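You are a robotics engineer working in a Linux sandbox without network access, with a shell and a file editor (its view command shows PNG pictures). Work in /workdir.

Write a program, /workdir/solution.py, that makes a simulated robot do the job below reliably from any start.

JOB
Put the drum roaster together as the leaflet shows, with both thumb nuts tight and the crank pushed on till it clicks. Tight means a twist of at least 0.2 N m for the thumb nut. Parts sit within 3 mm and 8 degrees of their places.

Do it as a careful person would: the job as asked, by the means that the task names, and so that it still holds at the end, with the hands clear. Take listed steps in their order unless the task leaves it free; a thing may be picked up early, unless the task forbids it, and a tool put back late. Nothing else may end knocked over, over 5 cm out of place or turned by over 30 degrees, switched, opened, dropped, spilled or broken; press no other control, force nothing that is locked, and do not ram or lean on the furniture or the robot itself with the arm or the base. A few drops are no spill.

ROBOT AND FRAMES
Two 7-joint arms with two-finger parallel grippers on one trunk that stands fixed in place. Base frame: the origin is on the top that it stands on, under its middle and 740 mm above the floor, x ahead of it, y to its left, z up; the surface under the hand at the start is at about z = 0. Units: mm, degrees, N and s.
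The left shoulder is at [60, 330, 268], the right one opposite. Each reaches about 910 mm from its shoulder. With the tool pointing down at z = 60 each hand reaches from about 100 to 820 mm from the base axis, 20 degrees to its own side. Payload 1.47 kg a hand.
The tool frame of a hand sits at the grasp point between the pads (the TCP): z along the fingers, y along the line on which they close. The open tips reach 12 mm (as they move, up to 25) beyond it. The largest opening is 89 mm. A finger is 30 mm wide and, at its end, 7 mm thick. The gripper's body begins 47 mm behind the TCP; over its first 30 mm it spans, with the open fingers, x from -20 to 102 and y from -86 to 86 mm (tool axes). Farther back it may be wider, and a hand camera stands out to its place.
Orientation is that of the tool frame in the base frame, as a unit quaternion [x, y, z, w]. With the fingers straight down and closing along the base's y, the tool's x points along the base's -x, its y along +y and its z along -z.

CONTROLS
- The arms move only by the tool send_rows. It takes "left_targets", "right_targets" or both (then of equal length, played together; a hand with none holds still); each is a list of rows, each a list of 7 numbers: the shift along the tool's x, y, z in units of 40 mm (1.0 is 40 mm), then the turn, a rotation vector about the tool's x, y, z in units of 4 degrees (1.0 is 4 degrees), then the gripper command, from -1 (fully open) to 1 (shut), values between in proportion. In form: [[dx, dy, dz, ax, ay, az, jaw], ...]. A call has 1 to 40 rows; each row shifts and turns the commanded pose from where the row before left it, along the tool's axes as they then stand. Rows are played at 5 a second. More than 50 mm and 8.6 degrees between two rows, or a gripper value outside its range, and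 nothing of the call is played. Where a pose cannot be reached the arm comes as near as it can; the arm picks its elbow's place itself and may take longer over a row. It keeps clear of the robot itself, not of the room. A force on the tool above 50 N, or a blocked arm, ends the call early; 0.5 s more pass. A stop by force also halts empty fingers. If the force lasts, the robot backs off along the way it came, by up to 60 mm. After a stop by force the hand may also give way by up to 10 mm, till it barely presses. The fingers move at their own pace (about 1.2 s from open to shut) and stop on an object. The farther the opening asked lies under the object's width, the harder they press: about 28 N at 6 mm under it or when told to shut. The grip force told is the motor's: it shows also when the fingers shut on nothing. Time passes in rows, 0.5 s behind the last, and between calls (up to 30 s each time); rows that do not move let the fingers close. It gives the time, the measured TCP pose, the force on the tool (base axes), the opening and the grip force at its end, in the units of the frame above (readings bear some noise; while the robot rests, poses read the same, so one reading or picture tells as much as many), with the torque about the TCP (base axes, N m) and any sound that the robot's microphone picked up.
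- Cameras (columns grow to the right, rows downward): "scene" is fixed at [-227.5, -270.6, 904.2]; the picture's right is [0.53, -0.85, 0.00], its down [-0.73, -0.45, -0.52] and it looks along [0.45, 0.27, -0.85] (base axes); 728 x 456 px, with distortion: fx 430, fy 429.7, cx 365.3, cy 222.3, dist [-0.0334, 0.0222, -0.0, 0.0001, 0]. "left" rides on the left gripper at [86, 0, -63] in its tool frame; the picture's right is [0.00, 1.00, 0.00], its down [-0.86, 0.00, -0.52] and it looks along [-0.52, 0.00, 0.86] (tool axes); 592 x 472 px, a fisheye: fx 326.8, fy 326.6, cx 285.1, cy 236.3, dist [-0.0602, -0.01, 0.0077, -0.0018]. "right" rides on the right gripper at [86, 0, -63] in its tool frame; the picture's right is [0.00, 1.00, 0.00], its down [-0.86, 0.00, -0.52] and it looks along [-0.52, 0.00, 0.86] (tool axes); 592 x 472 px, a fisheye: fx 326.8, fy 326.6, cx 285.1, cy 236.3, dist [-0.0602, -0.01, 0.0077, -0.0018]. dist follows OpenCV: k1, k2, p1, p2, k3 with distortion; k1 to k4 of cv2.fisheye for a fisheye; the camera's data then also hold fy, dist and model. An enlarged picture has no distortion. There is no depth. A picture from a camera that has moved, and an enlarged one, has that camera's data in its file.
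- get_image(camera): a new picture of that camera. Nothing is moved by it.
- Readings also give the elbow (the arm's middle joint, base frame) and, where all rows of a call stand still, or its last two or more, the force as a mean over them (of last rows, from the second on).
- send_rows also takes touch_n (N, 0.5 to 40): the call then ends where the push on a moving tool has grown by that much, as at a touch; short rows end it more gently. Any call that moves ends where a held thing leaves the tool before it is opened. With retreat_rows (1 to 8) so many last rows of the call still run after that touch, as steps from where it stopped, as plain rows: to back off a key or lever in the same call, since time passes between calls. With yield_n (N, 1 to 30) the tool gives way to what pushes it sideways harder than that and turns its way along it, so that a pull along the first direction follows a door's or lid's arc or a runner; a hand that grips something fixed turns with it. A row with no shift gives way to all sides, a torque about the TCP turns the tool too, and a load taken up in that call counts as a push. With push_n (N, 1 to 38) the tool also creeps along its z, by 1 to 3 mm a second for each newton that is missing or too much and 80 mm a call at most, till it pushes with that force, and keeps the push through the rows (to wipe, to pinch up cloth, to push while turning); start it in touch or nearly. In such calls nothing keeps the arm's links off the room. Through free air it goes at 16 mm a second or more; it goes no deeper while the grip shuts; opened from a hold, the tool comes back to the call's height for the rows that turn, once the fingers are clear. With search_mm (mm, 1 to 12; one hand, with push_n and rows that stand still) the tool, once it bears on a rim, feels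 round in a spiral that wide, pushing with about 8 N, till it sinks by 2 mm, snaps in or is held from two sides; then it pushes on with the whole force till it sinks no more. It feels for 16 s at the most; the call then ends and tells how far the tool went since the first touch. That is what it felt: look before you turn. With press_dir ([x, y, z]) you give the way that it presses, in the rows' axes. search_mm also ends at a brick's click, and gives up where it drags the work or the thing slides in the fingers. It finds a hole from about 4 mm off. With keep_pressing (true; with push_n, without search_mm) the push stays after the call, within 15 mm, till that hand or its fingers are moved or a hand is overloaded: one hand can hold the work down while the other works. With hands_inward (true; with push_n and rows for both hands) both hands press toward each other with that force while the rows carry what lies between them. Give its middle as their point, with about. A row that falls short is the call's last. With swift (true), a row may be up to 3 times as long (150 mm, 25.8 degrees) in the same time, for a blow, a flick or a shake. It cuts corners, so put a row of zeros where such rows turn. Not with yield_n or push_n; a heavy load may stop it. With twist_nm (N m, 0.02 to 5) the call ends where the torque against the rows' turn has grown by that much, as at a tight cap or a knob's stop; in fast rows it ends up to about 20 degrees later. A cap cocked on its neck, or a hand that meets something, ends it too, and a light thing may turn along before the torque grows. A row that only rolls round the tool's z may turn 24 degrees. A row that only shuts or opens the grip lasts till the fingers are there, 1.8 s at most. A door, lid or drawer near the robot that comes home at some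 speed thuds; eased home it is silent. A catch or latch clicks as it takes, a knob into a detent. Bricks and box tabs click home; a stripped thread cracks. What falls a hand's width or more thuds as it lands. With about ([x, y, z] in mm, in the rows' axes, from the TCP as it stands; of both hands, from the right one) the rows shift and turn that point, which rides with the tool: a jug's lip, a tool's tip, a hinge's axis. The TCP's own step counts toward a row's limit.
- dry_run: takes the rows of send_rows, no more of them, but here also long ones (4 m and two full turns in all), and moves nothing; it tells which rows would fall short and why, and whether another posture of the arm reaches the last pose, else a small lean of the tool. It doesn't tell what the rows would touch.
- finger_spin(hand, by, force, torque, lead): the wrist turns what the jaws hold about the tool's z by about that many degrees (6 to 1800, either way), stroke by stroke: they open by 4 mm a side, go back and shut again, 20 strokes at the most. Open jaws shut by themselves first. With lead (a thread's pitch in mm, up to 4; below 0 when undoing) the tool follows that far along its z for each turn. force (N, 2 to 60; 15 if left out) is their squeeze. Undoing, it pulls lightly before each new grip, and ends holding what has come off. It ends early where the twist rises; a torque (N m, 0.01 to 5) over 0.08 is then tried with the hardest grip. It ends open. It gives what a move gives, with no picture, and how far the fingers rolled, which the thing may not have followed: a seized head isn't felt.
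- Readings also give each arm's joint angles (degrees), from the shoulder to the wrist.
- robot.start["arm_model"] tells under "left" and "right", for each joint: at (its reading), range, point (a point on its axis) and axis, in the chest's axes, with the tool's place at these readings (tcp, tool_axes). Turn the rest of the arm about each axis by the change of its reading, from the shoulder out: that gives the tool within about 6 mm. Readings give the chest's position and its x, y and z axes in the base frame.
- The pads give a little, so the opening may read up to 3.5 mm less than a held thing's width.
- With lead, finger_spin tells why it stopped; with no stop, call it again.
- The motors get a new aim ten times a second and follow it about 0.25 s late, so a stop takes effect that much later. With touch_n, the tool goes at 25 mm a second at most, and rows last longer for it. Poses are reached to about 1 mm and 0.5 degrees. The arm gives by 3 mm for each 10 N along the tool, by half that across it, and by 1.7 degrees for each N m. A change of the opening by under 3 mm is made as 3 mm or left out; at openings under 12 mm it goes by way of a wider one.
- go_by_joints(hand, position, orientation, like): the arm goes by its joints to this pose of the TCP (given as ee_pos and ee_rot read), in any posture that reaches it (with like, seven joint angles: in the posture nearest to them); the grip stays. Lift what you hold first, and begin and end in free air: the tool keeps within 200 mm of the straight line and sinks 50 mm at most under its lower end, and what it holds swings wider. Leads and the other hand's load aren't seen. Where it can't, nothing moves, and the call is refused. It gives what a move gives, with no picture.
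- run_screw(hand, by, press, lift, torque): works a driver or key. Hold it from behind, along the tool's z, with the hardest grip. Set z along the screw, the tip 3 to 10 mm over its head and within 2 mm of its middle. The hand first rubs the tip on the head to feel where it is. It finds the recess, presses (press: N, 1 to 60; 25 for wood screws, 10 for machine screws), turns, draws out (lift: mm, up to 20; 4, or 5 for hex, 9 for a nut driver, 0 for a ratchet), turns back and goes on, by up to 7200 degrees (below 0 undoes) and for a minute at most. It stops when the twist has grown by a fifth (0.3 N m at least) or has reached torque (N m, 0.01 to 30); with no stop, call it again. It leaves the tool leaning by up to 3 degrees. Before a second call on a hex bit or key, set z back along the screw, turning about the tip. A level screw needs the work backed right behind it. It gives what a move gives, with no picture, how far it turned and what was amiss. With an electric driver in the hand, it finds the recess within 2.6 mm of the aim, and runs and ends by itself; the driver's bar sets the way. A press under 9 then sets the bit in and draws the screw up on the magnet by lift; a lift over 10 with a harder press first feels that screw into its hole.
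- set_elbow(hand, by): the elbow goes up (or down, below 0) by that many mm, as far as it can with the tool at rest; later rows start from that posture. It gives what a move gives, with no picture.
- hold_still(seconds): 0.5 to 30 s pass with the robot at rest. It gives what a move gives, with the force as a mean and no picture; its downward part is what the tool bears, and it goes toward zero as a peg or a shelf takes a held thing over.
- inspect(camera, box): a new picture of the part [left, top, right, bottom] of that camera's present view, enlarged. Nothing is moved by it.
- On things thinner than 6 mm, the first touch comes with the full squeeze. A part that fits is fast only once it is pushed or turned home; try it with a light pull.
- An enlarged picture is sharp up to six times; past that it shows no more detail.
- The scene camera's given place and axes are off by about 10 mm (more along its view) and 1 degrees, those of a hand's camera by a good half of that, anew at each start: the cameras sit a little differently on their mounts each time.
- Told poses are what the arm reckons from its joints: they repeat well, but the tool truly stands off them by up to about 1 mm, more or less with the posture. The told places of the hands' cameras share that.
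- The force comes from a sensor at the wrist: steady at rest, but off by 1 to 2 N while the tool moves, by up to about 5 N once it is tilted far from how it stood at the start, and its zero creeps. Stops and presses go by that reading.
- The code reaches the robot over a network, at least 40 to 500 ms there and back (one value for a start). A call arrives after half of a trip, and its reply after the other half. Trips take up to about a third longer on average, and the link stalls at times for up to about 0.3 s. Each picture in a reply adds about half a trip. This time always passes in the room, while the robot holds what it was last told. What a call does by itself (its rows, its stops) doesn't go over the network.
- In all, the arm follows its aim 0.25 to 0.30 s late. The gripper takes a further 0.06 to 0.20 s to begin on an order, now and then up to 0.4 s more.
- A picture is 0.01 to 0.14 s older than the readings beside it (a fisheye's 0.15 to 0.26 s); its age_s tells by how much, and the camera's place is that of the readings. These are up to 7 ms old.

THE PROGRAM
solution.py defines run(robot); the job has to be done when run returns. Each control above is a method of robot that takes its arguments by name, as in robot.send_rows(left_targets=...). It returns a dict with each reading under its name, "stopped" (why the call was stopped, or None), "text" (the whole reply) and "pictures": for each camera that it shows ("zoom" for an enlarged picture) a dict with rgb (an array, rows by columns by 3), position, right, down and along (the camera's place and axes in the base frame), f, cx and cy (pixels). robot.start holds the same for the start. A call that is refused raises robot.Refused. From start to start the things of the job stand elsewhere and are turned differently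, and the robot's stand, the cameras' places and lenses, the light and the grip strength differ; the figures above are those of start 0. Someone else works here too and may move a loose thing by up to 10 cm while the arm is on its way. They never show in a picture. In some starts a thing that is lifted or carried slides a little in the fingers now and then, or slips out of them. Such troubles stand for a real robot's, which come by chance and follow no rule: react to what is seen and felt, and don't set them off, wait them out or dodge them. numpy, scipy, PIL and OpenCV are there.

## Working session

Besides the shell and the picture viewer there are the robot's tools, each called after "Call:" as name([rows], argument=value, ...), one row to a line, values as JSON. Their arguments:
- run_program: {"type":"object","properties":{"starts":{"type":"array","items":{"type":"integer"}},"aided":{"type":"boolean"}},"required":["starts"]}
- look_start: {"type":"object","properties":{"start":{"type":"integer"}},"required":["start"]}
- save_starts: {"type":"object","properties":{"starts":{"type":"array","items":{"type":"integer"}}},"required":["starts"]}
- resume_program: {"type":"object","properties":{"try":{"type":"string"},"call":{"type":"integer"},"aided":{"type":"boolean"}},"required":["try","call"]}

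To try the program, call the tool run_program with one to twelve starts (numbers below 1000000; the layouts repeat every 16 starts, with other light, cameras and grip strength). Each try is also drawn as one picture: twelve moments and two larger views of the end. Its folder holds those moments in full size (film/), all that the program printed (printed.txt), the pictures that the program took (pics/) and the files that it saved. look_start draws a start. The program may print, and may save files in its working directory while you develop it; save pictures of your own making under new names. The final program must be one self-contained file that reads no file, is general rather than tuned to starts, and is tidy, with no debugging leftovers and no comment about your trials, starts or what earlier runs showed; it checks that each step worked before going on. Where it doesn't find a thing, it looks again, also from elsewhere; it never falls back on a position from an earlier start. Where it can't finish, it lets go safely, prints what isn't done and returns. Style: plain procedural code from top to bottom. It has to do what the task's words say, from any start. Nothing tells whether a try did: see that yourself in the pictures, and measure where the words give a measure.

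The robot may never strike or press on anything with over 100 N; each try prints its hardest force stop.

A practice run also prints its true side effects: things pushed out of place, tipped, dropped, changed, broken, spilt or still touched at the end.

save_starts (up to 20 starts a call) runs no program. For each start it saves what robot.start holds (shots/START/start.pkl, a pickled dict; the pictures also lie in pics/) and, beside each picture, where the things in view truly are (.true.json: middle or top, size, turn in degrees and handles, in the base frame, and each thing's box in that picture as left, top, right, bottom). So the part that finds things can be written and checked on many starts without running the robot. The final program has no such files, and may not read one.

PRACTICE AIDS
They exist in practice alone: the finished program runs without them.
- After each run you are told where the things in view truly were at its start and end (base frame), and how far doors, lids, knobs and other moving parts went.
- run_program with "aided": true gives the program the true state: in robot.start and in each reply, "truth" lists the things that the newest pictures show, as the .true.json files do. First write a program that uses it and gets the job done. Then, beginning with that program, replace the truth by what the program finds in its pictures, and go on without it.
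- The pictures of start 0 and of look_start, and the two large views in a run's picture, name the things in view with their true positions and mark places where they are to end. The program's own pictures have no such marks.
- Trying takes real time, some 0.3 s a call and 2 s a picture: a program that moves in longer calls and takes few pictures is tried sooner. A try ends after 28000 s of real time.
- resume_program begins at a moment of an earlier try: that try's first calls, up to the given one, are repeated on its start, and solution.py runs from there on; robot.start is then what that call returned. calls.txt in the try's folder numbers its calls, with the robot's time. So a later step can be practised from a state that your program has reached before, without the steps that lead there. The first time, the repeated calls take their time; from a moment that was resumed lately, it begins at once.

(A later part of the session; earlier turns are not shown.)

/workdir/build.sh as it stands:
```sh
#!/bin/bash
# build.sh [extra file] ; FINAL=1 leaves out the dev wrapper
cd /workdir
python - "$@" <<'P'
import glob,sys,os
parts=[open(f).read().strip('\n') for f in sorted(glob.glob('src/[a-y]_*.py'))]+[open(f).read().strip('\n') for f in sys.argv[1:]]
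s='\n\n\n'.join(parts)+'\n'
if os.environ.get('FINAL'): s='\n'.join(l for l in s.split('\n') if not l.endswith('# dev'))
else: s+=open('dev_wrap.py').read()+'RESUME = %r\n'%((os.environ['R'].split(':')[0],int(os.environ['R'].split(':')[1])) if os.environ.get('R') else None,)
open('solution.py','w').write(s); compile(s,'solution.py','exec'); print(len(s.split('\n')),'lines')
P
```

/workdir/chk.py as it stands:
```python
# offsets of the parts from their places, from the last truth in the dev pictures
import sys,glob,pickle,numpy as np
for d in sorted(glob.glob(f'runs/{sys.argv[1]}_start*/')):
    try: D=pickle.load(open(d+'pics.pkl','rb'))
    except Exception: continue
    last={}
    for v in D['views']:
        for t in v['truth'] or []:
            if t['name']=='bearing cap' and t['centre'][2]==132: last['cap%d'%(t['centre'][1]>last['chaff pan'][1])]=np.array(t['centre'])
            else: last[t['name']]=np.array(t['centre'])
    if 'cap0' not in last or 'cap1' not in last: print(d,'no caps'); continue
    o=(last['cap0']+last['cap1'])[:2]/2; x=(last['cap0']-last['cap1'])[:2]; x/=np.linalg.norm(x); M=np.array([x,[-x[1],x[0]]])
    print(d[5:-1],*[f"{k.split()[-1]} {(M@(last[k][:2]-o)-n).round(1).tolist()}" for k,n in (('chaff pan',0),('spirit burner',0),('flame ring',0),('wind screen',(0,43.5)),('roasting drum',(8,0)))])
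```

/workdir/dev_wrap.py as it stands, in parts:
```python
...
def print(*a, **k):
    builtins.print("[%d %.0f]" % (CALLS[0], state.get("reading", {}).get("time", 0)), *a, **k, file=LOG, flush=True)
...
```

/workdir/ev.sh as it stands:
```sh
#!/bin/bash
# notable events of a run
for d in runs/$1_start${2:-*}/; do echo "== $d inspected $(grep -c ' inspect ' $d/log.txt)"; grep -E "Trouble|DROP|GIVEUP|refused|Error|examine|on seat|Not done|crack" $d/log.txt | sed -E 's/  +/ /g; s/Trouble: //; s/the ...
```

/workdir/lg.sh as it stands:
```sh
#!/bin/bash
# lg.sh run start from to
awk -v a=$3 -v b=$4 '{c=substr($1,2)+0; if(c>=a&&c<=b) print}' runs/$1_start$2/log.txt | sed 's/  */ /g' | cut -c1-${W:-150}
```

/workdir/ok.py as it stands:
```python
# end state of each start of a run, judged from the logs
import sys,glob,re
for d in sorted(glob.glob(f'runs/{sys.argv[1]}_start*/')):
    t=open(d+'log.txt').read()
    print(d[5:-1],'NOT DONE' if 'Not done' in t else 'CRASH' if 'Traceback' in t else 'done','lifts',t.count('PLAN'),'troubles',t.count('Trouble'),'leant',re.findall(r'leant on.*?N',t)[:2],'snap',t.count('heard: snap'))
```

Call:
run_program(starts=[102,103,104,105,106], aided=true)

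```text
start 102: the program ran to its end; ended at 1142 s after 424 calls; force stops 0; side effects: none; picture: runs/045_start102/film.png
truly, at the start (base frame, mm): chaff pan middle [169.0, -3.0, 9.0], turned 69.0 degrees; spirit burner middle [260.0, 270.0, 21.0], turned -179.0 degrees; flame ring middle [249.0, -455.0, 9.0], turned 132.0 degrees; wind screen middle [331.0, 101.0, 48.0], turned -179.0 degrees; roasting drum middle [390.0, -273.0, 52.0], turned -102.0 degrees; bearing cap middle [488.0, 26.0, 7.0], turned -74.0 degrees; bearing cap middle [460.0, 104.0, 7.0], turned -118.0 degrees; thumb nut middle [326.0, 169.0, 7.0], turned -68.0 degrees; thumb nut middle [199.0, -202.0, 7.0], turned -30.0 degrees; roaster crank middle [193.0, -283.0, 11.0], turned 17.0 degrees; leaflet middle [642.0, -44.0, 133.0], turned -88.0 degrees; drum rest middle [382.0, -271.0, 6.0], turned -102.0 degrees
truly, at the end (base frame, mm): chaff pan middle [369.0, -71.0, 15.0], turned -87.0 degrees; spirit burner middle [370.0, -70.0, 30.0], turned 35.0 degrees; flame ring middle [370.0, -70.0, 51.0], turned 5.0 degrees; wind screen middle [413.0, -68.0, 54.0], turned -87.0 degrees; roasting drum middle [370.0, -78.0, 125.0], turned 3.0 degrees; bearing cap middle [375.0, -155.0, 132.0], turned -87.0 degrees; bearing cap middle [365.0, 15.0, 132.0], turned -87.0 degrees; thumb nut middle [383.0, 16.0, 146.0], turned -50.0 degrees; thumb nut middle [392.0, -154.0, 146.0], turned -149.0 degrees; roaster crank middle [373.0, -200.0, 98.0], turned -177.0 degrees; burr spindle middle [411.0, 523.0, 67.0], turned -87.0 degrees; grounds drawer middle [268.0, 505.0, 22.0], turned -87.0 degrees; drilled block middle [411.0, 523.0, 10.0], turned -87.0 degrees; leaflet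 middle [601.0, 694.0, 133.0], turned -87.0 degrees; wooden crank grip middle [248.0, 409.0, 19.0], turned -87.0 degrees; mill crank middle [369.0, 416.0, 15.0], turned 3.0 degrees

start 103: the program ran to its end; ended at 956 s after 393 calls; force stops 0; side effects: none; picture: runs/045_start103/film.png
truly, at the start (base frame, mm): chaff pan middle [215.0, -191.0, 9.0], turned -98.0 degrees; spirit burner middle [430.0, -3.0, 21.0], turned 113.0 degrees; flame ring middle [190.0, -353.0, 9.0], turned -159.0 degrees; wind screen middle [146.0, 109.0, 48.0], turned -42.0 degrees; roasting drum middle [362.0, -363.0, 52.0], turned -88.0 degrees; bearing cap middle [254.0, 153.0, 7.0], turned 86.0 degrees; bearing cap middle [317.0, 84.0, 7.0], turned 69.0 degrees; thumb nut middle [280.0, 16.0, 7.0], turned -153.0 degrees; thumb nut middle [112.0, -216.0, 7.0], turned 151.0 degrees; roaster crank middle [430.0, -500.0, 11.0], turned -84.0 degrees; drum rest middle [353.0, -363.0, 6.0], turned -88.0 degrees; leaflet middle [616.0, -228.0, 133.0], turned -94.0 degrees
truly, at the end (base frame, mm): chaff pan middle [352.0, -176.0, 15.0], turned 83.0 degrees; spirit burner middle [352.0, -175.0, 30.0], turned -164.0 degrees; flame ring middle [352.0, -175.0, 51.0], turned 144.0 degrees; wind screen middle [395.0, -180.0, 54.0], turned -97.0 degrees; roasting drum middle [351.0, -183.0, 125.0], turned -7.0 degrees; bearing cap middle [342.0, -260.0, 132.0], turned -97.0 degrees; bearing cap middle [362.0, -91.0, 132.0], turned 83.0 degrees; thumb nut middle [379.0, -93.0, 146.0], turned -47.0 degrees; thumb nut middle [359.0, -262.0, 146.0], turned 31.0 degrees; roaster crank middle [329.0, -303.0, 99.0], turned 173.0 degrees; ring burr middle [367.0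, 709.0, 13.0], turned -97.0 degrees; grounds drawer middle [352.0, 409.0, 22.0], turned -97.0 degrees; mill hopper middle [506.0, 733.0, 28.0], turned -97.0 degrees; burr spindle middle [496.0, 401.0, 67.0], turned -97.0 degrees

start 104: the program ran to its end; ended at 1337 s after 545 calls; force stops 0; side effects: none; picture: runs/045_start104/film.png
truly, at the start (base frame, mm): chaff pan middle [163.0, 174.0, 9.0], turned 1.0 degrees; spirit burner middle [459.0, -10.0, 21.0], turned 58.0 degrees; flame ring middle [106.0, -97.0, 9.0], turned 78.0 degrees; wind screen middle [423.0, 266.0, 48.0], turned -101.0 degrees; roasting drum middle [269.0, -193.0, 52.0], turned -91.0 degrees; bearing cap middle [141.0, 88.0, 7.0], turned -180.0 degrees; bearing cap middle [202.0, 254.0, 7.0], turned -84.0 degrees; thumb nut middle [328.0, 173.0, 7.0], turned -128.0 degrees; thumb nut middle [350.0, 219.0, 7.0], turned 162.0 degrees; roaster crank middle [193.0, -326.0, 11.0], turned 106.0 degrees; leaflet middle [600.0, -43.0, 133.0], turned -95.0 degrees; drum rest middle [260.0, -193.0, 6.0], turned -91.0 degrees
truly, at the end (base frame, mm): chaff pan middle [333.0, 12.0, 15.0], turned 86.0 degrees; spirit burner middle [333.0, 12.0, 30.0], turned 84.0 degrees; flame ring middle [334.0, 12.0, 51.0], turned -179.0 degrees; wind screen middle [376.0, 8.0, 54.0], turned -94.0 degrees; roasting drum middle [332.0, 4.0, 125.0], turned 176.0 degrees; bearing cap middle [339.0, 96.0, 132.0], turned 86.0 degrees; bearing cap middle [327.0, -74.0, 132.0], turned -94.0 degrees; thumb nut middle [345.0, -75.0, 146.0], turned -88.0 degrees; thumb nut middle [357.0, 95.0, 146.0], turned -8.0 degrees; roaster crank middle [323.0, -118.0, 98.0], turned -1.0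 degrees; burr spindle middle [449.0, 594.0, 67.0], turned -94.0 degrees; grounds drawer middle [304.0, 595.0, 22.0], turned -94.0 degrees; wooden crank grip middle [272.0, 502.0, 19.0], turned -94.0 degrees; drilled block middle [449.0, 594.0, 10.0], turned -94.0 degrees; mill crank middle [394.0, 493.0, 15.0], turned -4.0 degrees

start 105: the program ran to its end; ended at 1085 s after 432 calls; force stops 0; side effects: none; picture: runs/045_start105/film.png
truly, at the start (base frame, mm): chaff pan middle [133.0, -79.0, 9.0], turned 80.0 degrees; spirit burner middle [438.0, 118.0, 21.0], turned 177.0 degrees; flame ring middle [216.0, 104.0, 9.0], turned 110.0 degrees; wind screen middle [41.0, 158.0, 48.0], turned 138.0 degrees; roasting drum middle [343.0, -313.0, 52.0], turned -103.0 degrees; bearing cap middle [278.0, 112.0, 7.0], turned -148.0 degrees; bearing cap middle [270.0, 193.0, 7.0], turned 105.0 degrees; thumb nut middle [417.0, -128.0, 7.0], turned 177.0 degrees; thumb nut middle [138.0, 29.0, 7.0], turned 0.0 degrees; roaster crank middle [280.0, -460.0, 11.0], turned 23.0 degrees; leaflet middle [602.0, -109.0, 133.0], turned -96.0 degrees; drum rest middle [335.0, -311.0, 6.0], turned -103.0 degrees; mill crank middle [405.0, 398.0, 15.0], turned -6.0 degrees; wooden crank grip middle [283.0, 410.0, 19.0], turned -96.0 degrees
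truly, at the end (base frame, mm): chaff pan middle [329.0, -82.0, 15.0], turned -96.0 degrees; spirit burner middle [330.0, -81.0, 30.0], turned 42.0 degrees; flame ring middle [330.0, -81.0, 51.0], turned -126.0 degrees; wind screen middle [373.0, -85.0, 54.0], turned -96.0 degrees; roasting drum middle [328.0, -89.0, 125.0], turned 174.0 degrees; bearing cap middle [338.0, 3.0, 132.0], turned -96.0 degrees; bearing cap middle [321.0, -167.0, 132.0], turned -96.0 degrees; thumb nut middle [356.0, 1.0, 146.0], turned 169.0 degrees; thumb nut middle [339.0, -168.0, 146.0], turned -133.0 degrees; roaster crank middle [316.0, -211.0, 98.0], turned 174.0 degrees; grounds drawer middle [319.0, 502.0, 22.0], turned -96.0 degrees; burr spindle middle [463.0, 498.0, 67.0], turned -96.0 degrees; drilled block middle [463.0, 498.0, 10.0], turned -96.0 degrees; wooden crank grip middle [283.0, 410.0, 19.0], turned -96.0 degrees; ring burr middle [328.0, 803.0, 13.0], turned -96.0 degrees; mill crank middle [405.0, 398.0, 15.0], turned -6.0 degrees

start 106: the program ran to its end; ended at 1031 s after 442 calls; force stops 0; side effects: none; picture: runs/045_start106/film.png
truly, at the start (base frame, mm): chaff pan middle [90.0, 122.0, 9.0], turned 15.0 degrees; spirit burner middle [406.0, 226.0, 21.0], turned -93.0 degrees; flame ring middle [238.0, -345.0, 9.0], turned 52.0 degrees; wind screen middle [299.0, 263.0, 48.0], turned -147.0 degrees; roasting drum middle [231.0, -232.0, 52.0], turned -91.0 degrees; bearing cap middle [340.0, 153.0, 7.0], turned 7.0 degrees; bearing cap middle [232.0, 99.0, 7.0], turned -160.0 degrees; thumb nut middle [451.0, 169.0, 7.0], turned 124.0 degrees; thumb nut middle [190.0, 313.0, 7.0], turned 59.0 degrees; roaster crank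 middle [186.0, -30.0, 11.0], turned 173.0 degrees; leaflet middle [538.0, -152.0, 133.0], turned -106.0 degrees; drum rest middle [222.0, -232.0, 6.0], turned -91.0 degrees
truly, at the end (base frame, mm): chaff pan middle [340.0, -35.0, 15.0], turned -91.0 degrees; spirit burner middle [340.0, -34.0, 30.0], turned 76.0 degrees; wind screen middle [383.0, -35.0, 54.0], turned -91.0 degrees; roasting drum middle [340.0, -42.0, 125.0], turned -1.0 degrees; bearing cap middle [338.0, -120.0, 132.0], turned -91.0 degrees; bearing cap middle [342.0, 51.0, 132.0], turned -91.0 degrees; thumb nut middle [359.0, 50.0, 146.0], turned -164.0 degrees; thumb nut middle [356.0, -120.0, 146.0], turned -66.0 degrees; roaster crank middle [337.0, -164.0, 98.0], turned 178.0 degrees; burr spindle middle [425.0, 554.0, 67.0], turned -91.0 degrees; grounds drawer middle [281.0, 547.0, 22.0], turned -91.0 degrees; drilled block middle [425.0, 554.0, 10.0], turned -91.0 degrees; wooden crank grip middle [253.0, 452.0, 19.0], turned -91.0 degrees; mill crank middle [375.0, 450.0, 15.0], turned -1.0 degrees; leaflet middle [627.0, 711.0, 133.0], turned -91.0 degrees
```

```bash
cd /workdir; python ok.py 045; python chk.py 045; ./ev.sh 045
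```

```text
045_start102 done lifts 14 troubles 0 leant [] snap 1
045_start103 done lifts 12 troubles 0 leant [] snap 1
045_start104 done lifts 18 troubles 2 leant [] snap 1
045_start105 done lifts 13 troubles 1 leant [] snap 1
045_start106 done lifts 14 troubles 1 leant [] snap 1
045_start102 pan [0.9, -1.1] burner [0.0, 0.0] ring [0.0, 0.0] screen [0.5, -0.5] drum [-0.0, -0.5]
045_start103 pan [0.5, 0.1] burner [-0.5, -0.1] ring [-0.5, -0.1] screen [-0.6, -0.3] drum [-0.4, -0.1]
045_start104 pan [-1.0, -0.1] burner [-1.0, -0.1] ring [-1.1, 0.9] screen [-0.0, -0.4] drum [-0.9, -0.5]
045_start105 pan [0.0, -0.5] burner [-1.0, 0.4] ring [-1.0, 0.4] screen [-1.3, 0.1] drum [-0.9, -0.8]
045_start106 pan [0.5, 0.0] burner [-0.5, -0.0] ring [-0.5, -0.0] screen [-0.5, -0.5] drum [-0.5, 0.2]
== runs/045_start102/ inspected 10
== runs/045_start103/ inspected 10
== runs/045_start104/ inspected 10
[329 732] SLIP did not get through
[345 765] examine nut [293. 194. 7.] [ 0. 0. -1.] 0 119
[379 854] examine nut [350. 191. 7.] [ 0. 0. -1.] 0 119
[385 871] the nut is not where it was.
[404 906] examine nut [398. 145. 7.] [ 0. 0. -1.] 0 118
[415 932] ! go_by_joints refused it found no way there
[438 977] examine nut [398. 188. 12.] [1. 0. 0.] 0 84
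[466 1031] examine nut [399. 191. 7.] [0. 0. 1.] 0 72
== runs/045_start105/ inspected 10
[153 290] the nut is not where it was.
[171 325] examine nut [ 440. -172. 7.] [0. 0. 1.] 0 63
== runs/045_start106/ inspected 10
[386 923] the fingers did not get to the crank.
[405 956] examine crank [185. -32. 10.] [0. 0. 1.] 3 164
```

```bash
cd /workdir && W=230 ./lg.sh 045 106 376 390; W=230 ./lg.sh 045 106 405 420
```

```text
[376 910] . send l 3 [356.7, -119.1, 168.9] F [0.9, -0.3, 0.2] T [0.04, 0.13, 0.0] w 41.5 
[377 912] . send l 7 [356.5, -118.3, 228.8] F [0.7, -0.6, 0.2] T [0.1, 0.12, 0.0] w 41.5 
[378 912] inspect nut [ 0.05 -0.03 0.12 -0.05 0.25 -0. ] 0.78
[378 912] SNAP
[378 912] PLAN crank left 22 4 False None
[379 914] . send l 3 [356.5, -118.2, 228.5] F [0.9, -0.4, 0.4] T [0.06, 0.13, 0.0] w 33.6 
[380 916] . go_b l 0 [209.3, -42.5, 269.8] F [0.7, -0.4, 0.3] T [0.08, 0.1, 0.01] w 33.6 [ 67 -13 2 124 -1 71 -28] [ 69 -13 0 123 -1 71 -28]
[381 918] . go_b l 0 [210.0, -42.4, 96.7] F [0.9, -0.3, 0.7] T [0.04, 0.14, 0.0] w 33.6 [ 65 1 4 140 -2 42 -27] [ 69 1 0 140 -2 41 -27]
[382 919] . send l 2 [210.0, -42.4, 97.1] F [0.8, -0.6, 0.5] T [0.09, 0.13, 0.0] w 33.6 
[383 919] sight crank [ 0.35 -0.54 0.61 -1.74 -1.08 0.57] 0.63
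[384 922] . send l 10 {'touch_n': 6} [209.8, -41.7, 53.0] F [0.8, -0.6, 0.7] T [0.08, 0.12, 0.01] w 33.6 
[385 922] sight crank [-0.2 -0.25 0.03 -0.09 -0.25 -0.09] 0.65
[386 923] . send l 6 {'touch_n': 6} [210.5, -42.6, 42.4] F [1.0, -0.4, 1.4] T [0.03, 0.17, 0.03] w 33.6 stopped in row 4 (left hand): touch
[386 923] Trouble: the fingers did not get to the crank.
[386 923] SNAP
[387 925] . send l 5 [210.5, -41.4, 42.4] F [0.8, -0.6, 0.2] T [0.08, 0.12, 0.03] w 33.6 
[388 927] . send l 3 [210.5, -41.4, 42.4] F [0.9, -0.3, 0.5] T [0.05, 0.13, 0.03] w 38.9 
[389 928] . send l 5 [208.4, -43.4, 81.6] F [1.0, -0.2, 0.3] T [0.03, 0.15, 0.02] w 38.9 
[390 930] . send l 5 [206.6, -46.0, 121.4] F [0.8, -0.3, 0.5] T [0.05, 0.13, 0.02] w 38.9 
[405 956] examine crank [185. -32. 10.] [0. 0. 1.] 3 164
[405 956] SNAP
[405 956] PLAN crank right 22 4 False None
[406 969] . go_b l 0 [174.1, -22.6, 269.8] F [1.2, -0.3, 0.2] T [0.06, 0.12, -0.02] w 88.8 [ 75 -33 2 146 -13 52 43] [ 77 -33 1 145 -14 53 44]
[407 972] . go_b l 0 [433.0, 246.4, 334.2] F [0.5, -0.5, 0.6] T [0.06, 0.1, 0.03] w 88.8 [ 16 -25 0 126 -7 72 22] [ 16 -25 1 126 -7 72 22]
[408 974] . go_b l 0 [327.9, 598.1, 398.6] F [1.1, -0.6, 0.6] T [0.1, 0.18, 0.01] w 88.8 [-44 -18 -1 107 0 91 0] [-45 -17 0 107 0 91 0]
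[409 976] . send l 2 [328.8, 598.4, 398.2] F [0.7, -0.7, 0.5] T [0.13, 0.1, 0.01] w 88.8 
[410 977] . send r 3 [388.9, -520.1, 398.5] F [1.3, 1.1, 1.1] T [-0.19, 0.19, 0.0] w 33.6 
[411 979] . go_b r 0 [401.9, -229.9, 337.2] F [1.2, 1.8, 1.5] T [-0.26, 0.18, 0.0] w 33.6 [ 16 -25 1 123 0 80 -10] [ 16 -25 0 123 0 80 -10]
[412 982] . go_b r 0 [210.1, -42.2, 270.1] F [1.3, 0.8, 1.2] T [-0.15, 0.2, 0.01] w 33.6 [ 61 -32 1 140 0 70 -21] [ 63 -32 0 140 0 70 -20]
[413 983] . go_b r 0 [210.2, -43.1, 97.4] F [1.4, 0.6, 0.8] T [-0.12, 0.22, 0.0] w 33.6 [ 60 -17 3 159 1 35 -21] [ 63 -17 0 159 0 35 -20]
[414 985] . send r 2 [209.4, -43.1, 97.7] F [1.5, 1.0, 1.0] T [-0.18, 0.23, 0.0] w 33.6 
[415 985] sight crank [-0.12 0.27 -0.45 -0.44 -0.8 -0.29] 0.81
[416 988] . send r 11 {'touch_n': 6} [210.2, -40.8, 53.0] F [1.3, 1.1, 0.9] T [-0.18, 0.19, 0.0] w 33.6 
[417 988] sight crank [ 0.26 -0.18 0.36 -0.06 0.44 0.09] 0.8
[418 990] . send r 7 {'touch_n': 6} [211.0, -40.3, 27.2] F [1.4, 0.8, 1.1] T [-0.14, 0.21, 0.01] w 33.6 
[419 992] . send r 3 [211.0, -40.3, 27.2] F [1.2, 0.9, 1.3] T [-0.16, 0.19, 0.0] w 21.6 
[420 994] TRUTH roaster crank [186.0, -30.0, 19.0] 173.0 87
[420 994] . send r 5 [211.1, -40.3, 35.5] F [1.4, 0.8, 0.6] T [-0.14, 0.2, 0.0] w 21.6 
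```

Call:
run_program(starts=[107,108,109,110,111], aided=true)

```text
start 107: the program ran to its end; ended at 1031 s after 415 calls; force stops 0; side effects: none; picture: runs/046_start107/film.png
truly, at the start (base frame, mm): chaff pan middle [139.0, -184.0, 9.0], turned 33.0 degrees; spirit burner middle [466.0, 59.0, 21.0], turned -100.0 degrees; flame ring middle [323.0, 110.0, 9.0], turned -150.0 degrees; wind screen middle [155.0, 164.0, 48.0], turned -56.0 degrees; roasting drum middle [391.0, -308.0, 52.0], turned -84.0 degrees; bearing cap middle [392.0, 298.0, 7.0], turned -17.0 degrees; bearing cap middle [122.0, -9.0, 7.0], turned 129.0 degrees; thumb nut middle [238.0, -61.0, 7.0], turned 171.0 degrees; thumb nut middle [265.0, 81.0, 7.0], turned 163.0 degrees; roaster crank middle [477.0, -412.0, 11.0], turned -110.0 degrees; drum rest middle [382.0, -309.0, 6.0], turned -84.0 degrees; leaflet middle [637.0, -22.0, 133.0], turned -85.0 degrees
truly, at the end (base frame, mm): chaff pan middle [374.0, -86.0, 15.0], turned -83.0 degrees; spirit burner middle [374.0, -86.0, 30.0], turned 16.0 degrees; flame ring middle [374.0, -85.0, 51.0], turned -33.0 degrees; wind screen middle [417.0, -81.0, 54.0], turned -84.0 degrees; roasting drum middle [374.0, -93.0, 125.0], turned 7.0 degrees; bearing cap middle [364.0, -1.0, 132.0], turned 97.0 degrees; bearing cap middle [384.0, -171.0, 132.0], turned 96.0 degrees; thumb nut middle [382.0, 1.0, 146.0], turned 33.0 degrees; thumb nut middle [401.0, -168.0, 146.0], turned 2.0 degrees; roaster crank middle [388.0, -215.0, 98.0], turned -175.0 degrees; burr spindle middle [380.0, 509.0, 67.0], turned -83.0 degrees; leaflet middle [559.0, 691.0, 133.0], turned -83.0 degrees; drilled block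 middle [380.0, 509.0, 10.0], turned -83.0 degrees; grounds drawer middle [238.0, 482.0, 22.0], turned -83.0 degrees; mill hopper middle [312.0, 833.0, 28.0], turned -83.0 degrees; mill crank middle [345.0, 399.0, 15.0], turned 7.0 degrees

start 108: the program ran to its end; ended at 956 s after 381 calls; force stops 0; side effects: none; picture: runs/046_start108/film.png
truly, at the start (base frame, mm): chaff pan middle [223.0, 122.0, 9.0], turned 20.0 degrees; spirit burner middle [389.0, 130.0, 21.0], turned -115.0 degrees; flame ring middle [224.0, 38.0, 9.0], turned 85.0 degrees; wind screen middle [535.0, 266.0, 48.0], turned -126.0 degrees; roasting drum middle [397.0, -231.0, 52.0], turned -92.0 degrees; bearing cap middle [490.0, 24.0, 7.0], turned -83.0 degrees; bearing cap middle [450.0, 115.0, 7.0], turned 19.0 degrees; thumb nut middle [354.0, 219.0, 7.0], turned -14.0 degrees; thumb nut middle [227.0, 272.0, 7.0], turned -175.0 degrees; roaster crank middle [471.0, -333.0, 11.0], turned 178.0 degrees; leaflet middle [643.0, -51.0, 133.0], turned -90.0 degrees; drum rest middle [388.0, -231.0, 6.0], turned -92.0 degrees; mill crank middle [401.0, 436.0, 15.0], turned 0.0 degrees; wooden crank grip middle [279.0, 437.0, 19.0], turned -90.0 degrees; burr spindle middle [450.0, 541.0, 67.0], turned -90.0 degrees
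truly, at the end (base frame, mm): chaff pan middle [369.0, -48.0, 15.0], turned 90.0 degrees; spirit burner middle [370.0, -48.0, 30.0], turned 34.0 degrees; flame ring middle [370.0, -48.0, 51.0], turned 93.0 degrees; wind screen middle [414.0, -49.0, 54.0], turned -90.0 degrees; roasting drum middle [369.0, -56.0, 125.0], turned 0.0 degrees; bearing cap middle [369.0, -134.0, 132.0], turned -90.0 degrees; bearing cap middle [371.0, 37.0, 132.0], turned 89.0 degrees; thumb nut middle [388.0, 36.0, 146.0], turned -5.0 degrees; thumb nut middle [387.0, -134.0, 146.0], turned -6.0 degrees; roaster crank middle [368.0, -178.0, 98.0], turned 178.0 degrees; burr spindle middle [450.0, 541.0, 67.0], turned -90.0 degrees; grounds drawer middle [306.0, 532.0, 22.0], turned -90.0 degrees; drilled block middle [450.0, 541.0, 10.0], turned -90.0 degrees; wooden crank grip middle [279.0, 437.0, 19.0], turned -90.0 degrees; mill crank middle [401.0, 436.0, 15.0], turned 0.0 degrees

start 109: the program ran to its end; ended at 1084 s after 449 calls; force stops 0; side effects: none; picture: runs/046_start109/film.png
truly, at the start (base frame, mm): chaff pan middle [151.0, 54.0, 9.0], turned -91.0 degrees; spirit burner middle [411.0, 146.0, 21.0], turned -77.0 degrees; flame ring middle [86.0, -181.0, 9.0], turned 65.0 degrees; wind screen middle [459.0, 343.0, 48.0], turned -159.0 degrees; roasting drum middle [331.0, -159.0, 52.0], turned -102.0 degrees; bearing cap middle [169.0, 227.0, 7.0], turned 60.0 degrees; bearing cap middle [323.0, 240.0, 7.0], turned -11.0 degrees; thumb nut middle [411.0, 252.0, 7.0], turned -50.0 degrees; thumb nut middle [366.0, 364.0, 7.0], turned -166.0 degrees; roaster crank middle [176.0, -305.0, 11.0], turned 133.0 degrees; drum rest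 middle [323.0, -158.0, 6.0], turned -102.0 degrees; leaflet middle [602.0, 4.0, 133.0], turned -91.0 degrees
truly, at the end (base frame, mm): chaff pan middle [346.0, 18.0, 15.0], turned 86.0 degrees; spirit burner middle [346.0, 19.0, 30.0], turned -152.0 degrees; flame ring middle [346.0, 19.0, 51.0], turned -153.0 degrees; wind screen middle [390.0, 15.0, 54.0], turned -95.0 degrees; roasting drum middle [345.0, 11.0, 125.0], turned -5.0 degrees; bearing cap middle [339.0, -66.0, 132.0], turned -95.0 degrees; bearing cap middle [353.0, 104.0, 132.0], turned 85.0 degrees; thumb nut middle [371.0, 102.0, 146.0], turned -42.0 degrees; thumb nut middle [357.0, -67.0, 146.0], turned -2.0 degrees; roaster crank middle [332.0, -110.0, 98.0], turned 175.0 degrees; grounds drawer middle [326.0, 602.0, 22.0], turned -95.0 degrees; burr spindle middle [470.0, 600.0, 67.0], turned -95.0 degrees; wooden crank grip middle [292.0, 510.0, 19.0], turned -95.0 degrees; drilled block middle [470.0, 600.0, 10.0], turned -95.0 degrees; mill crank middle [414.0, 500.0, 15.0], turned -5.0 degrees

start 110: the program ran to its end; ended at 1207 s after 488 calls; force stops 0; side effects: none; picture: runs/046_start110/film.png
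truly, at the start (base frame, mm): chaff pan middle [124.0, 46.0, 9.0], turned 37.0 degrees; spirit burner middle [426.0, 320.0, 21.0], turned -5.0 degrees; flame ring middle [203.0, -117.0, 9.0], turned 148.0 degrees; wind screen middle [221.0, 432.0, 48.0], turned 86.0 degrees; roasting drum middle [359.0, -75.0, 52.0], turned -77.0 degrees; bearing cap middle [302.0, 420.0, 7.0], turned -34.0 degrees; bearing cap middle [180.0, 222.0, 7.0], turned -114.0 degrees; thumb nut middle [261.0, 263.0, 7.0], turned -132.0 degrees; thumb nut middle [434.0, 185.0, 7.0], turned -15.0 degrees; roaster crank middle [110.0, -146.0, 11.0], turned -45.0 degrees; drum rest middle [351.0, -77.0, 6.0], turned -77.0 degrees; leaflet middle [590.0, 135.0, 133.0], turned -84.0 degrees
truly, at the end (base frame, mm): chaff pan middle [319.0, 135.0, 15.0], turned 94.0 degrees; spirit burner middle [319.0, 134.0, 30.0], turned 129.0 degrees; flame ring middle [319.0, 133.0, 51.0], turned 101.0 degrees; wind screen middle [363.0, 136.0, 54.0], turned -86.0 degrees; roasting drum middle [319.0, 127.0, 125.0], turned 4.0 degrees; bearing cap middle [313.0, 220.0, 132.0], turned 94.0 degrees; bearing cap middle [325.0, 49.0, 132.0], turned -86.0 degrees; thumb nut middle [342.0, 51.0, 146.0], turned 41.0 degrees; thumb nut middle [331.0, 220.0, 146.0], turned -170.0 degrees; roaster crank middle [327.0, 5.0, 98.0], turned 176.0 degrees; burr spindle middle [355.0, 728.0, 67.0], turned -86.0 degrees; mill crank middle [314.0, 620.0, 15.0], turned 4.0 degrees; wooden crank grip middle [192.0, 612.0, 19.0], turned -86.0 degrees; drilled block middle [355.0, 728.0, 10.0], turned -86.0 degrees; grounds drawer middle [212.0, 709.0, 22.0], turned -86.0 degrees; drum rest middle [350.0, -77.0, 6.0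], turned -77.0 degrees

start 111: the program ran to its end; ended at 933 s after 381 calls; force stops 0; side effects: none; picture: runs/046_start111/film.png
truly, at the start (base frame, mm): chaff pan middle [152.0, -25.0, 9.0], turned -70.0 degrees; spirit burner middle [164.0, 237.0, 21.0], turned 128.0 degrees; flame ring middle [246.0, -80.0, 9.0], turned 35.0 degrees; wind screen middle [295.0, 261.0, 48.0], turned 87.0 degrees; roasting drum middle [326.0, -192.0, 52.0], turned -88.0 degrees; bearing cap middle [423.0, 354.0, 7.0], turned 3.0 degrees; bearing cap middle [371.0, 263.0, 7.0], turned 35.0 degrees; thumb nut middle [207.0, 147.0, 7.0], turned 165.0 degrees; thumb nut middle [442.0, 192.0, 7.0], turned -12.0 degrees; roaster crank middle [121.0, -197.0, 11.0], turned 35.0 degrees; drum rest middle [317.0, -192.0, 6.0], turned -88.0 degrees; leaflet middle [598.0, 67.0, 133.0], turned -85.0 degrees
truly, at the end (base frame, mm): chaff pan middle [325.0, 42.0, 15.0], turned 95.0 degrees; spirit burner middle [326.0, 42.0, 30.0], turned 3.0 degrees; flame ring middle [326.0, 41.0, 51.0], turned -130.0 degrees; wind screen middle [369.0, 46.0, 54.0], turned -84.0 degrees; roasting drum middle [326.0, 34.0, 125.0], turned 5.0 degrees; bearing cap middle [318.0, 127.0, 132.0], turned 95.0 degrees; bearing cap middle [333.0, -43.0, 132.0], turned -85.0 degrees; thumb nut middle [336.0, 128.0, 146.0], turned 129.0 degrees; thumb nut middle [351.0, -41.0, 146.0], turned 67.0 degrees; roaster crank middle [333.0, -88.0, 98.0], turned -175.0 degrees; burr spindle middle [346.0, 636.0, 67.0], turned -85.0 degrees; drilled block middle [346.0, 636.0, 10.0], turned -85.0 degrees; mill crank middle [308.0, 527.0, 15.0], turned 5.0 degrees; grounds drawer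 middle [204.0, 613.0, 22.0], turned -85.0 degrees; wooden crank grip middle [186.0, 516.0, 19.0], turned -85.0 degrees; leaflet middle [529.0, 814.0, 133.0], turned -85.0 degrees
```

```bash
cd /workdir; python ok.py 046; python chk.py 046; ./ev.sh 046
```

```text
046_start107 done lifts 13 troubles 0 leant [] snap 1
046_start108 done lifts 12 troubles 0 leant [] snap 1
046_start109 done lifts 14 troubles 1 leant [] snap 1
046_start110 done lifts 16 troubles 1 leant [] snap 1
046_start111 done lifts 12 troubles 0 leant [] snap 1
046_start107 pan [0.0, 0.0] burner [0.0, 0.0] ring [-1.0, 0.1] screen [0.1, -0.2] drum [-1.0, -0.8]
046_start108 pan [-0.5, -1.0] burner [-0.5, -0.0] ring [-0.5, -0.0] screen [-0.0, 0.5] drum [-0.5, -0.9]
046_start109 pan [1.0, 0.1] burner [0.0, 0.0] ring [0.0, 0.0] screen [0.4, 0.7] drum [0.1, -0.3]
046_start110 pan [-0.5, 0.0] burner [0.5, -0.0] ring [1.5, -0.1] screen [1.6, 0.5] drum [-0.5, -0.5]
046_start111 pan [-0.0, -0.5] burner [0.0, 0.5] ring [1.0, 0.4] screen [-0.2, 0.2] drum [0.0, -0.2]
== runs/046_start107/ inspected 10
== runs/046_start108/ inspected 10
== runs/046_start109/ inspected 10
[246 410] the cap is not where it was.
[264 446] examine cap [371. 181. 7.] [0. 0. 1.] 0 89
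== runs/046_start110/ inspected 10
[277 478] ! go_by_joints refused it found no way there
[326 588] the nut is not where it was.
[346 624] examine nut [232. 12. 12.] [1. 0. 0.] 9 -37
[358 647] examine nut [453. 120. 7.] [0. 0. 1.] 0 97
== runs/046_start111/ inspected 10
```

```bash
cd /workdir && FINAL=1 ./build.sh && python lint.py; awk 'length>120' solution.py | wc -l; grep -nE "print\(|open\(|truth|pickle|# dev|import " solution.py; md5sum solution.py; cp solution.py final_v1.py
```

```text
2034 lines
unused ['run'] dups set()
0
7:import functools
8:import itertools
10:import cv2
11:import numpy as np
12:from scipy.ndimage import distance_transform_edt, map_coordinates
13:from scipy.optimize import least_squares
14:from scipy.spatial.distance import cdist
15:from scipy.spatial.transform import Rotation
31:        print(f"Trouble: {trouble}.")
2033:        print("Not done:", ", ".join(step[0] for step in steps_left()))
5d0e8260a949bf48093e63545d094c88  solution.py
```

Call:
run_program(starts=[2000,3121,4242,5363,6484])

```text
start 2000: the program ran to its end; ended at 1059 s after 457 calls; force stops 0; side effects: none; picture: runs/047_start2000/film.png
truly, at the start (base frame, mm): chaff pan middle [160.0, 42.0, 9.0], turned 153.0 degrees; spirit burner middle [248.0, 265.0, 21.0], turned 89.0 degrees; flame ring middle [62.0, -173.0, 9.0], turned 135.0 degrees; wind screen middle [265.0, 147.0, 48.0], turned 87.0 degrees; roasting drum middle [322.0, -201.0, 52.0], turned -96.0 degrees; bearing cap middle [476.0, 43.0, 7.0], turned 68.0 degrees; bearing cap middle [214.0, 364.0, 7.0], turned 22.0 degrees; thumb nut middle [461.0, 375.0, 7.0], turned -46.0 degrees; thumb nut middle [113.0, 129.0, 7.0], turned 17.0 degrees; roaster crank middle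 [352.0, -153.0, 11.0], turned 27.0 degrees; leaflet middle [620.0, -22.0, 133.0], turned -96.0 degrees; drum rest middle [313.0, -200.0, 6.0], turned -96.0 degrees
truly, at the end (base frame, mm): chaff pan middle [350.0, -3.0, 15.0], turned -96.0 degrees; spirit burner middle [350.0, -3.0, 30.0], turned -7.0 degrees; flame ring middle [350.0, -3.0, 51.0], turned 120.0 degrees; wind screen middle [393.0, -8.0, 54.0], turned -96.0 degrees; roasting drum middle [348.0, -11.0, 125.0], turned -6.0 degrees; bearing cap middle [358.0, 82.0, 132.0], turned 84.0 degrees; bearing cap middle [341.0, -88.0, 132.0], turned -96.0 degrees; thumb nut middle [376.0, 80.0, 146.0], turned 122.0 degrees; thumb nut middle [358.0, -89.0, 146.0], turned -74.0 degrees; roaster crank middle [331.0, -132.0, 98.0], turned 174.0 degrees; grounds drawer middle [341.0, 581.0, 22.0], turned -96.0 degrees; burr spindle middle [486.0, 576.0, 67.0], turned -96.0 degrees; wooden crank grip middle [306.0, 489.0, 19.0], turned -96.0 degrees; drilled block middle [486.0, 576.0, 10.0], turned -96.0 degrees; mill crank middle [427.0, 476.0, 15.0], turned -6.0 degrees

start 3121: the program ran to its end; ended at 1377 s after 548 calls; force stops 0; side effects: none; picture: runs/047_start3121/film.png
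truly, at the start (base frame, mm): chaff pan middle [154.0, -6.0, 9.0], turned 79.0 degrees; spirit burner middle [171.0, -163.0, 21.0], turned 89.0 degrees; flame ring middle [134.0, -537.0, 9.0], turned -177.0 degrees; wind screen middle [401.0, 61.0, 48.0], turned -9.0 degrees; roasting drum middle [373.0, -415.0, 52.0], turned -77.0 degrees; bearing cap middle [284.0, 131.0, 7.0], turned -20.0 degrees; bearing cap middle [383.0, -12.0, 7.0], turned -24.0 degrees; thumb nut middle [259.0, -69.0, 7.0], turned -164.0 degrees; thumb nut middle [230.0, -131.0, 7.0], turned -20.0 degrees; roaster crank middle [194.0, -413.0, 11.0], turned -58.0 degrees; leaflet middle [571.0, -121.0, 133.0], turned -94.0 degrees; drum rest middle [365.0, -417.0, 6.0], turned -77.0 degrees
truly, at the end (base frame, mm): chaff pan middle [351.0, -169.0, 15.0], turned -95.0 degrees; spirit burner middle [350.0, -169.0, 30.0], turned -65.0 degrees; wind screen middle [394.0, -172.0, 54.0], turned -95.0 degrees; roasting drum middle [350.0, -176.0, 125.0], turned 175.0 degrees; bearing cap middle [359.0, -84.0, 132.0], turned -95.0 degrees; bearing cap middle [343.0, -254.0, 132.0], turned -95.0 degrees; thumb nut middle [376.0, -86.0, 146.0], turned -22.0 degrees; thumb nut middle [361.0, -255.0, 146.0], turned 48.0 degrees; roaster crank middle [339.0, -298.0, 98.0], turned 174.0 degrees; ring burr middle [338.0, 716.0, 13.0], turned -95.0 degrees; mill hopper middle [476.0, 744.0, 28.0], turned -95.0 degrees; grounds drawer middle [333.0, 415.0, 22.0], turned -95.0 degrees; burr spindle middle [477.0, 412.0, 67.0], turned -95.0 degrees; drum rest middle [364.0, -417.0, 6.0], turned -77.0 degrees
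Trouble: the left hand did not get through: stopped in row 5 (left hand): the held thing left the tool; the commanded pose is now the measured one.
Trouble: the left hand did not get through: stopped in row 6 (left hand): the held thing left the tool; the commanded pose is now the measured one.

start 4242: the program ran to its end; ended at 1049 s after 420 calls; force stops 0; side effects: none; picture: runs/047_start4242/film.png
truly, at the start (base frame, mm): chaff pan middle [147.0, -150.0, 9.0], turned -49.0 degrees; spirit burner middle [424.0, 247.0, 21.0], turned -113.0 degrees; flame ring middle [348.0, -425.0, 9.0], turned 88.0 degrees; wind screen middle [206.0, 26.0, 48.0], turned -120.0 degrees; roasting drum middle [389.0, -312.0, 52.0], turned -75.0 degrees; bearing cap middle [307.0, 31.0, 7.0], turned 139.0 degrees; bearing cap middle [426.0, 70.0, 7.0], turned -144.0 degrees; thumb nut middle [287.0, 117.0, 7.0], turned 141.0 degrees; thumb nut middle [158.0, 150.0, 7.0], turned 167.0 degrees; roaster crank middle [185.0, -381.0, 11.0], turned 74.0 degrees; drum rest middle [380.0, -315.0, 6.0], turned -75.0 degrees; leaflet middle [581.0, -2.0, 133.0], turned -86.0 degrees
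truly, at the end (base frame, mm): chaff pan middle [358.0, -101.0, 15.0], turned 95.0 degrees; spirit burner middle [359.0, -100.0, 30.0], turned 163.0 degrees; wind screen middle [403.0, -97.0, 54.0], turned -86.0 degrees; roasting drum middle [359.0, -109.0, 125.0], turned 4.0 degrees; bearing cap middle [365.0, -185.0, 132.0], turned -86.0 degrees; bearing cap middle [352.0, -16.0, 132.0], turned -86.0 degrees; thumb nut middle [370.0, -15.0, 146.0], turned 58.0 degrees; thumb nut middle [383.0, -184.0, 146.0], turned 105.0 degrees; roaster crank middle [368.0, -231.0, 98.0], turned -177.0 degrees; burr spindle middle [389.0, 493.0, 67.0], turned -86.0 degrees; leaflet middle [575.0, 668.0, 133.0], turned -86.0 degrees; drilled block middle [389.0, 493.0, 10.0], turned -86.0 degrees; grounds drawer middle [246.0, 472.0, 22.0], turned -86.0 degrees; mill hopper middle [334.0, 820.0, 28.0], turned -86.0 degrees; ring burr middle [202.0, 770.0, 13.0], turned -86.0 degrees; drum rest middle [380.0, -315.0, 6.0], turned -75.0 degrees

start 5363: the program ran to its end; ended at 1155 s after 502 calls; force stops 0; side effects: none; picture: runs/047_start5363/film.png
truly, at the start (base frame, mm): chaff pan middle [164.0, -11.0, 9.0], turned 75.0 degrees; spirit burner middle [301.0, 232.0, 21.0], turned -113.0 degrees; flame ring middle [427.0, -126.0, 9.0], turned -92.0 degrees; wind screen middle [434.0, 189.0, 48.0], turned -46.0 degrees; roasting drum middle [300.0, -244.0, 52.0], turned -95.0 degrees; bearing cap middle [450.0, -11.0, 7.0], turned -24.0 degrees; bearing cap middle [194.0, 166.0, 7.0], turned -29.0 degrees; thumb nut middle [138.0, -233.0, 7.0], turned 85.0 degrees; thumb nut middle [241.0, -14.0, 7.0], turned 108.0 degrees; roaster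 crank middle [162.0, -400.0, 11.0], turned 51.0 degrees; drum rest middle [292.0, -243.0, 6.0], turned -95.0 degrees; leaflet middle [591.0, -87.0, 133.0], turned -96.0 degrees; mill crank middle [390.0, 423.0, 15.0], turned -4.0 degrees
truly, at the end (base frame, mm): chaff pan middle [327.0, -60.0, 15.0], turned -94.0 degrees; spirit burner middle [328.0, -59.0, 30.0], turned -168.0 degrees; flame ring middle [328.0, -59.0, 51.0], turned -86.0 degrees; wind screen middle [370.0, -63.0, 54.0], turned -94.0 degrees; roasting drum middle [326.0, -66.0, 125.0], turned 176.0 degrees; bearing cap middle [321.0, -144.0, 132.0], turned 86.0 degrees; bearing cap middle [334.0, 26.0, 132.0], turned 86.0 degrees; thumb nut middle [351.0, 24.0, 146.0], turned -101.0 degrees; thumb nut middle [338.0, -145.0, 146.0], turned 127.0 degrees; roaster crank middle [316.0, -188.0, 98.0], turned 175.0 degrees; burr spindle middle [446.0, 524.0, 67.0], turned -94.0 degrees; grounds drawer middle [301.0, 524.0, 22.0], turned -94.0 degrees; drilled block middle [446.0, 524.0, 10.0], turned -94.0 degrees; wooden crank grip middle [268.0, 432.0, 19.0], turned -94.0 degrees; mill crank middle [390.0, 423.0, 15.0], turned -4.0 degrees; ring burr middle [303.0, 825.0, 13.0], turned -94.0 degrees
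Trouble: the nut is not where it was.

start 6484: the program ran to its end; ended at 1301 s after 570 calls; force stops 0; side effects: none; picture: runs/047_start6484/film.png
truly, at the start (base frame, mm): chaff pan middle [157.0, 159.0, 9.0], turned -65.0 degrees; spirit burner middle [232.0, -60.0, 21.0], turned -119.0 degrees; flame ring middle [101.0, -227.0, 9.0], turned -16.0 degrees; wind screen middle [419.0, 192.0, 48.0], turned 56.0 degrees; roasting drum middle [305.0, -311.0, 52.0], turned -97.0 degrees; bearing cap middle [141.0, -20.0, 7.0], turned -36.0 degrees; bearing cap middle [322.0, 35.0, 7.0], turned 162.0 degrees; thumb nut middle [186.0, -214.0, 7.0], turned -136.0 degrees; thumb nut middle [163.0, -98.0, 7.0], turned -21.0 degrees; roaster crank middle [11.0, -191.0, 11.0], turned 106.0 degrees; leaflet middle [573.0, -134.0, 133.0], turned -100.0 degrees; drum rest middle [297.0, -310.0, 6.0], turned -97.0 degrees
truly, at the end (base frame, mm): chaff pan middle [315.0, -121.0, 15.0], turned -97.0 degrees; spirit burner middle [315.0, -121.0, 30.0], turned 64.0 degrees; wind screen middle [358.0, -126.0, 54.0], turned -97.0 degrees; roasting drum middle [313.0, -129.0, 125.0], turned -7.0 degrees; bearing cap middle [305.0, -205.0, 132.0], turned -97.0 degrees; bearing cap middle [325.0, -36.0, 132.0], turned -97.0 degrees; thumb nut middle [322.0, -208.0, 146.0], turned 79.0 degrees; thumb nut middle [343.0, -39.0, 146.0], turned -141.0 degrees; roaster crank middle [295.0, -250.0, 98.0], turned 173.0 degrees; grounds drawer middle [316.0, 463.0, 22.0], turned -97.0 degrees; burr spindle middle [460.0, 456.0, 67.0], turned -97.0 degrees; ring burr middle [332.0, 763.0, 13.0], turned -97.0 degrees; drilled block middle [460.0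, 456.0, 10.0], turned -97.0 degrees; mill hopper middle [470.0, 787.0, 28.0], turned -97.0 degrees; wooden crank grip middle [279.0, 372.0, 19.0], turned -97.0 degrees
Trouble: the right hand did not get through: stopped in row 6 (right hand): the held thing left the tool; the commanded pose is now the measured one.
Trouble: the cap is not where it was.
Trouble: the left hand was stopped: stopped (left hand): the held thing left the tool; the commanded pose is now the measured one.
```

```bash
cd /workdir; for d in runs/047_*; do echo "== $d"; cut -c1-140 $d/printed.txt; done; ls runs/047_start2000; grep -iE "finger_spin|snap|heard" runs/047_start2000/calls.txt | cut -c1-200 | head -20
```

```text
== runs/047_start2000
== runs/047_start3121
Trouble: the left hand did not get through: stopped in row 5 (left hand): the held thing left the tool; the commanded pose is now the measur
Trouble: the left hand did not get through: stopped in row 6 (left hand): the held thing left the tool; the commanded pose is now the measur
== runs/047_start4242
== runs/047_start5363
Trouble: the nut is not where it was.
== runs/047_start6484
Trouble: the right hand did not get through: stopped in row 6 (right hand): the held thing left the tool; the commanded pose is now the meas
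Trouble: the cap is not where it was.
Trouble: the left hand was stopped: stopped (left hand): the held thing left the tool; the commanded pose is now the measured one.
calls.txt
film
film.png
pics
printed.txt
solution.py
363 645.7 s finger_spin
364 708.8 s finger_spin
365 732.3 s finger_spin
366 745.0 s finger_spin
394 847.6 s finger_spin
395 910.8 s finger_spin
396 948.1 s finger_spin
397 960.7 s finger_spin
```

```bash
cd /workdir && ls runs/047_start3121/pics | grep -v json | tr '\n' ' ' | cut -c1-1500; ls runs/047_start3121/film; cat sheet.py; python -c "
import json,glob
f=sorted(glob.glob('runs/047_start3121/pics/*zoom*.json'))[-1]; print(f, open(f).read()[:600])"
```

```text
000_left.png 000_right.png 000_scene.png 008_right.png 009_zoom.png 013_right.png 014_zoom.png 017_right.png 018_zoom.png 022_right.png 023_zoom.png 027_right.png 028_zoom.png 032_right.png 036_right.png 039_right.png 047_left.png 048_zoom.png 052_left.png 053_zoom.png 060_left.png 062_zoom.png 066_left.png 067_zoom.png 070_left.png 072_zoom.png 075_left.png 079_left.png 083_left.png 089_zoom.png 092_zoom.png 098_zoom.png 103_zoom.png 105_zoom.png 110_zoom.png 113_zoom.png 118_zoom.png 120_zoom.png 126_zoom.png 131_zoom.png 133_zoom.png 138_zoom.png 141_zoom.png 149_zoom.png 151_zoom.png 157_zoom.png 160_zoom.png 166_zoom.png 171_zoom.png 173_zoom.png 178_zoom.png 185_zoom.png 187_zoom.png 191_zoom.png 194_zoom.png 203_zoom.png 205_zoom.png 217_left.png 221_left.png 224_zoom.png 228_zoom.png 238_zoom.png 240_zoom.png 246_zoom.png 251_zoom.png 253_zoom.png 259_zoom.png 262_zoom.png 267_zoom.png 269_zoom.png 276_zoom.png 281_zoom.png 283_zoom.png 285_zoom.png 289_zoom.png 292_zoom.png 297_zoom.png 299_zoom.png 305_zoom.png 308_zoom.png 310_zoom.png 316_zoom.png 320_zoom.png 325_zoom.png 327_zoom.png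 332_zoom.png 335_zoom.png 341_zoom.png 351_zoom.png 354_zoom.png 359_zoom.png 364_zoom.png 366_zoom.png 371_zoom.png 375_zoom.png 380_zoom.png 382_zoom.png 399_right.png 402_right.png 410_zoom.png 414_zoom.png 419_zoom.png 421_zoom.png 426_zoom.png 438_zoom.png 443_zoom.png 447_zoom.png 450_zoom.png 456_zoom.png 458_zoom.png 463_zoom.png 467_zoom.png 472_zoom.png 477_zoom.png 480_zo
00_0s.png
01_39s.png
02_75s.png
03_156s.png
04_224s.png
05_312s.png
06_431s.png
07_594s.png
08_784s.png
09_1014s.png
10_1231s.png
11_1377s.png
import sys,pickle,numpy as np
from PIL import Image
def sheet(ims,cols,out,scale=1):
    ims=[Image.fromarray(i) if isinstance(i,np.ndarray) else i for i in ims]
    w=max(i.width for i in ims);h=max(i.height for i in ims)
    rows=(len(ims)+cols-1)//cols
    S=Image.new('RGB',(w*cols,h*rows))
    for k,i in enumerate(ims): S.paste(i,((k%cols)*w,(k//cols)*h))
    if scale!=1: S=S.resize((int(S.width*scale),int(S.height*scale)),Image.LANCZOS)
    S.save(out)
runs/047_start3121/pics/604_zoom.json {"position": [347.1, -201.3, 250.7], "right": [0.9959, -0.0908, -0.0099], "down": [-0.0723, -0.8496, 0.5225], "along": [-0.0558, -0.5195, -0.8527], "f": 1793.0, "cx": 253.4, "cy": 426.8, "age_s": 0.204}
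```

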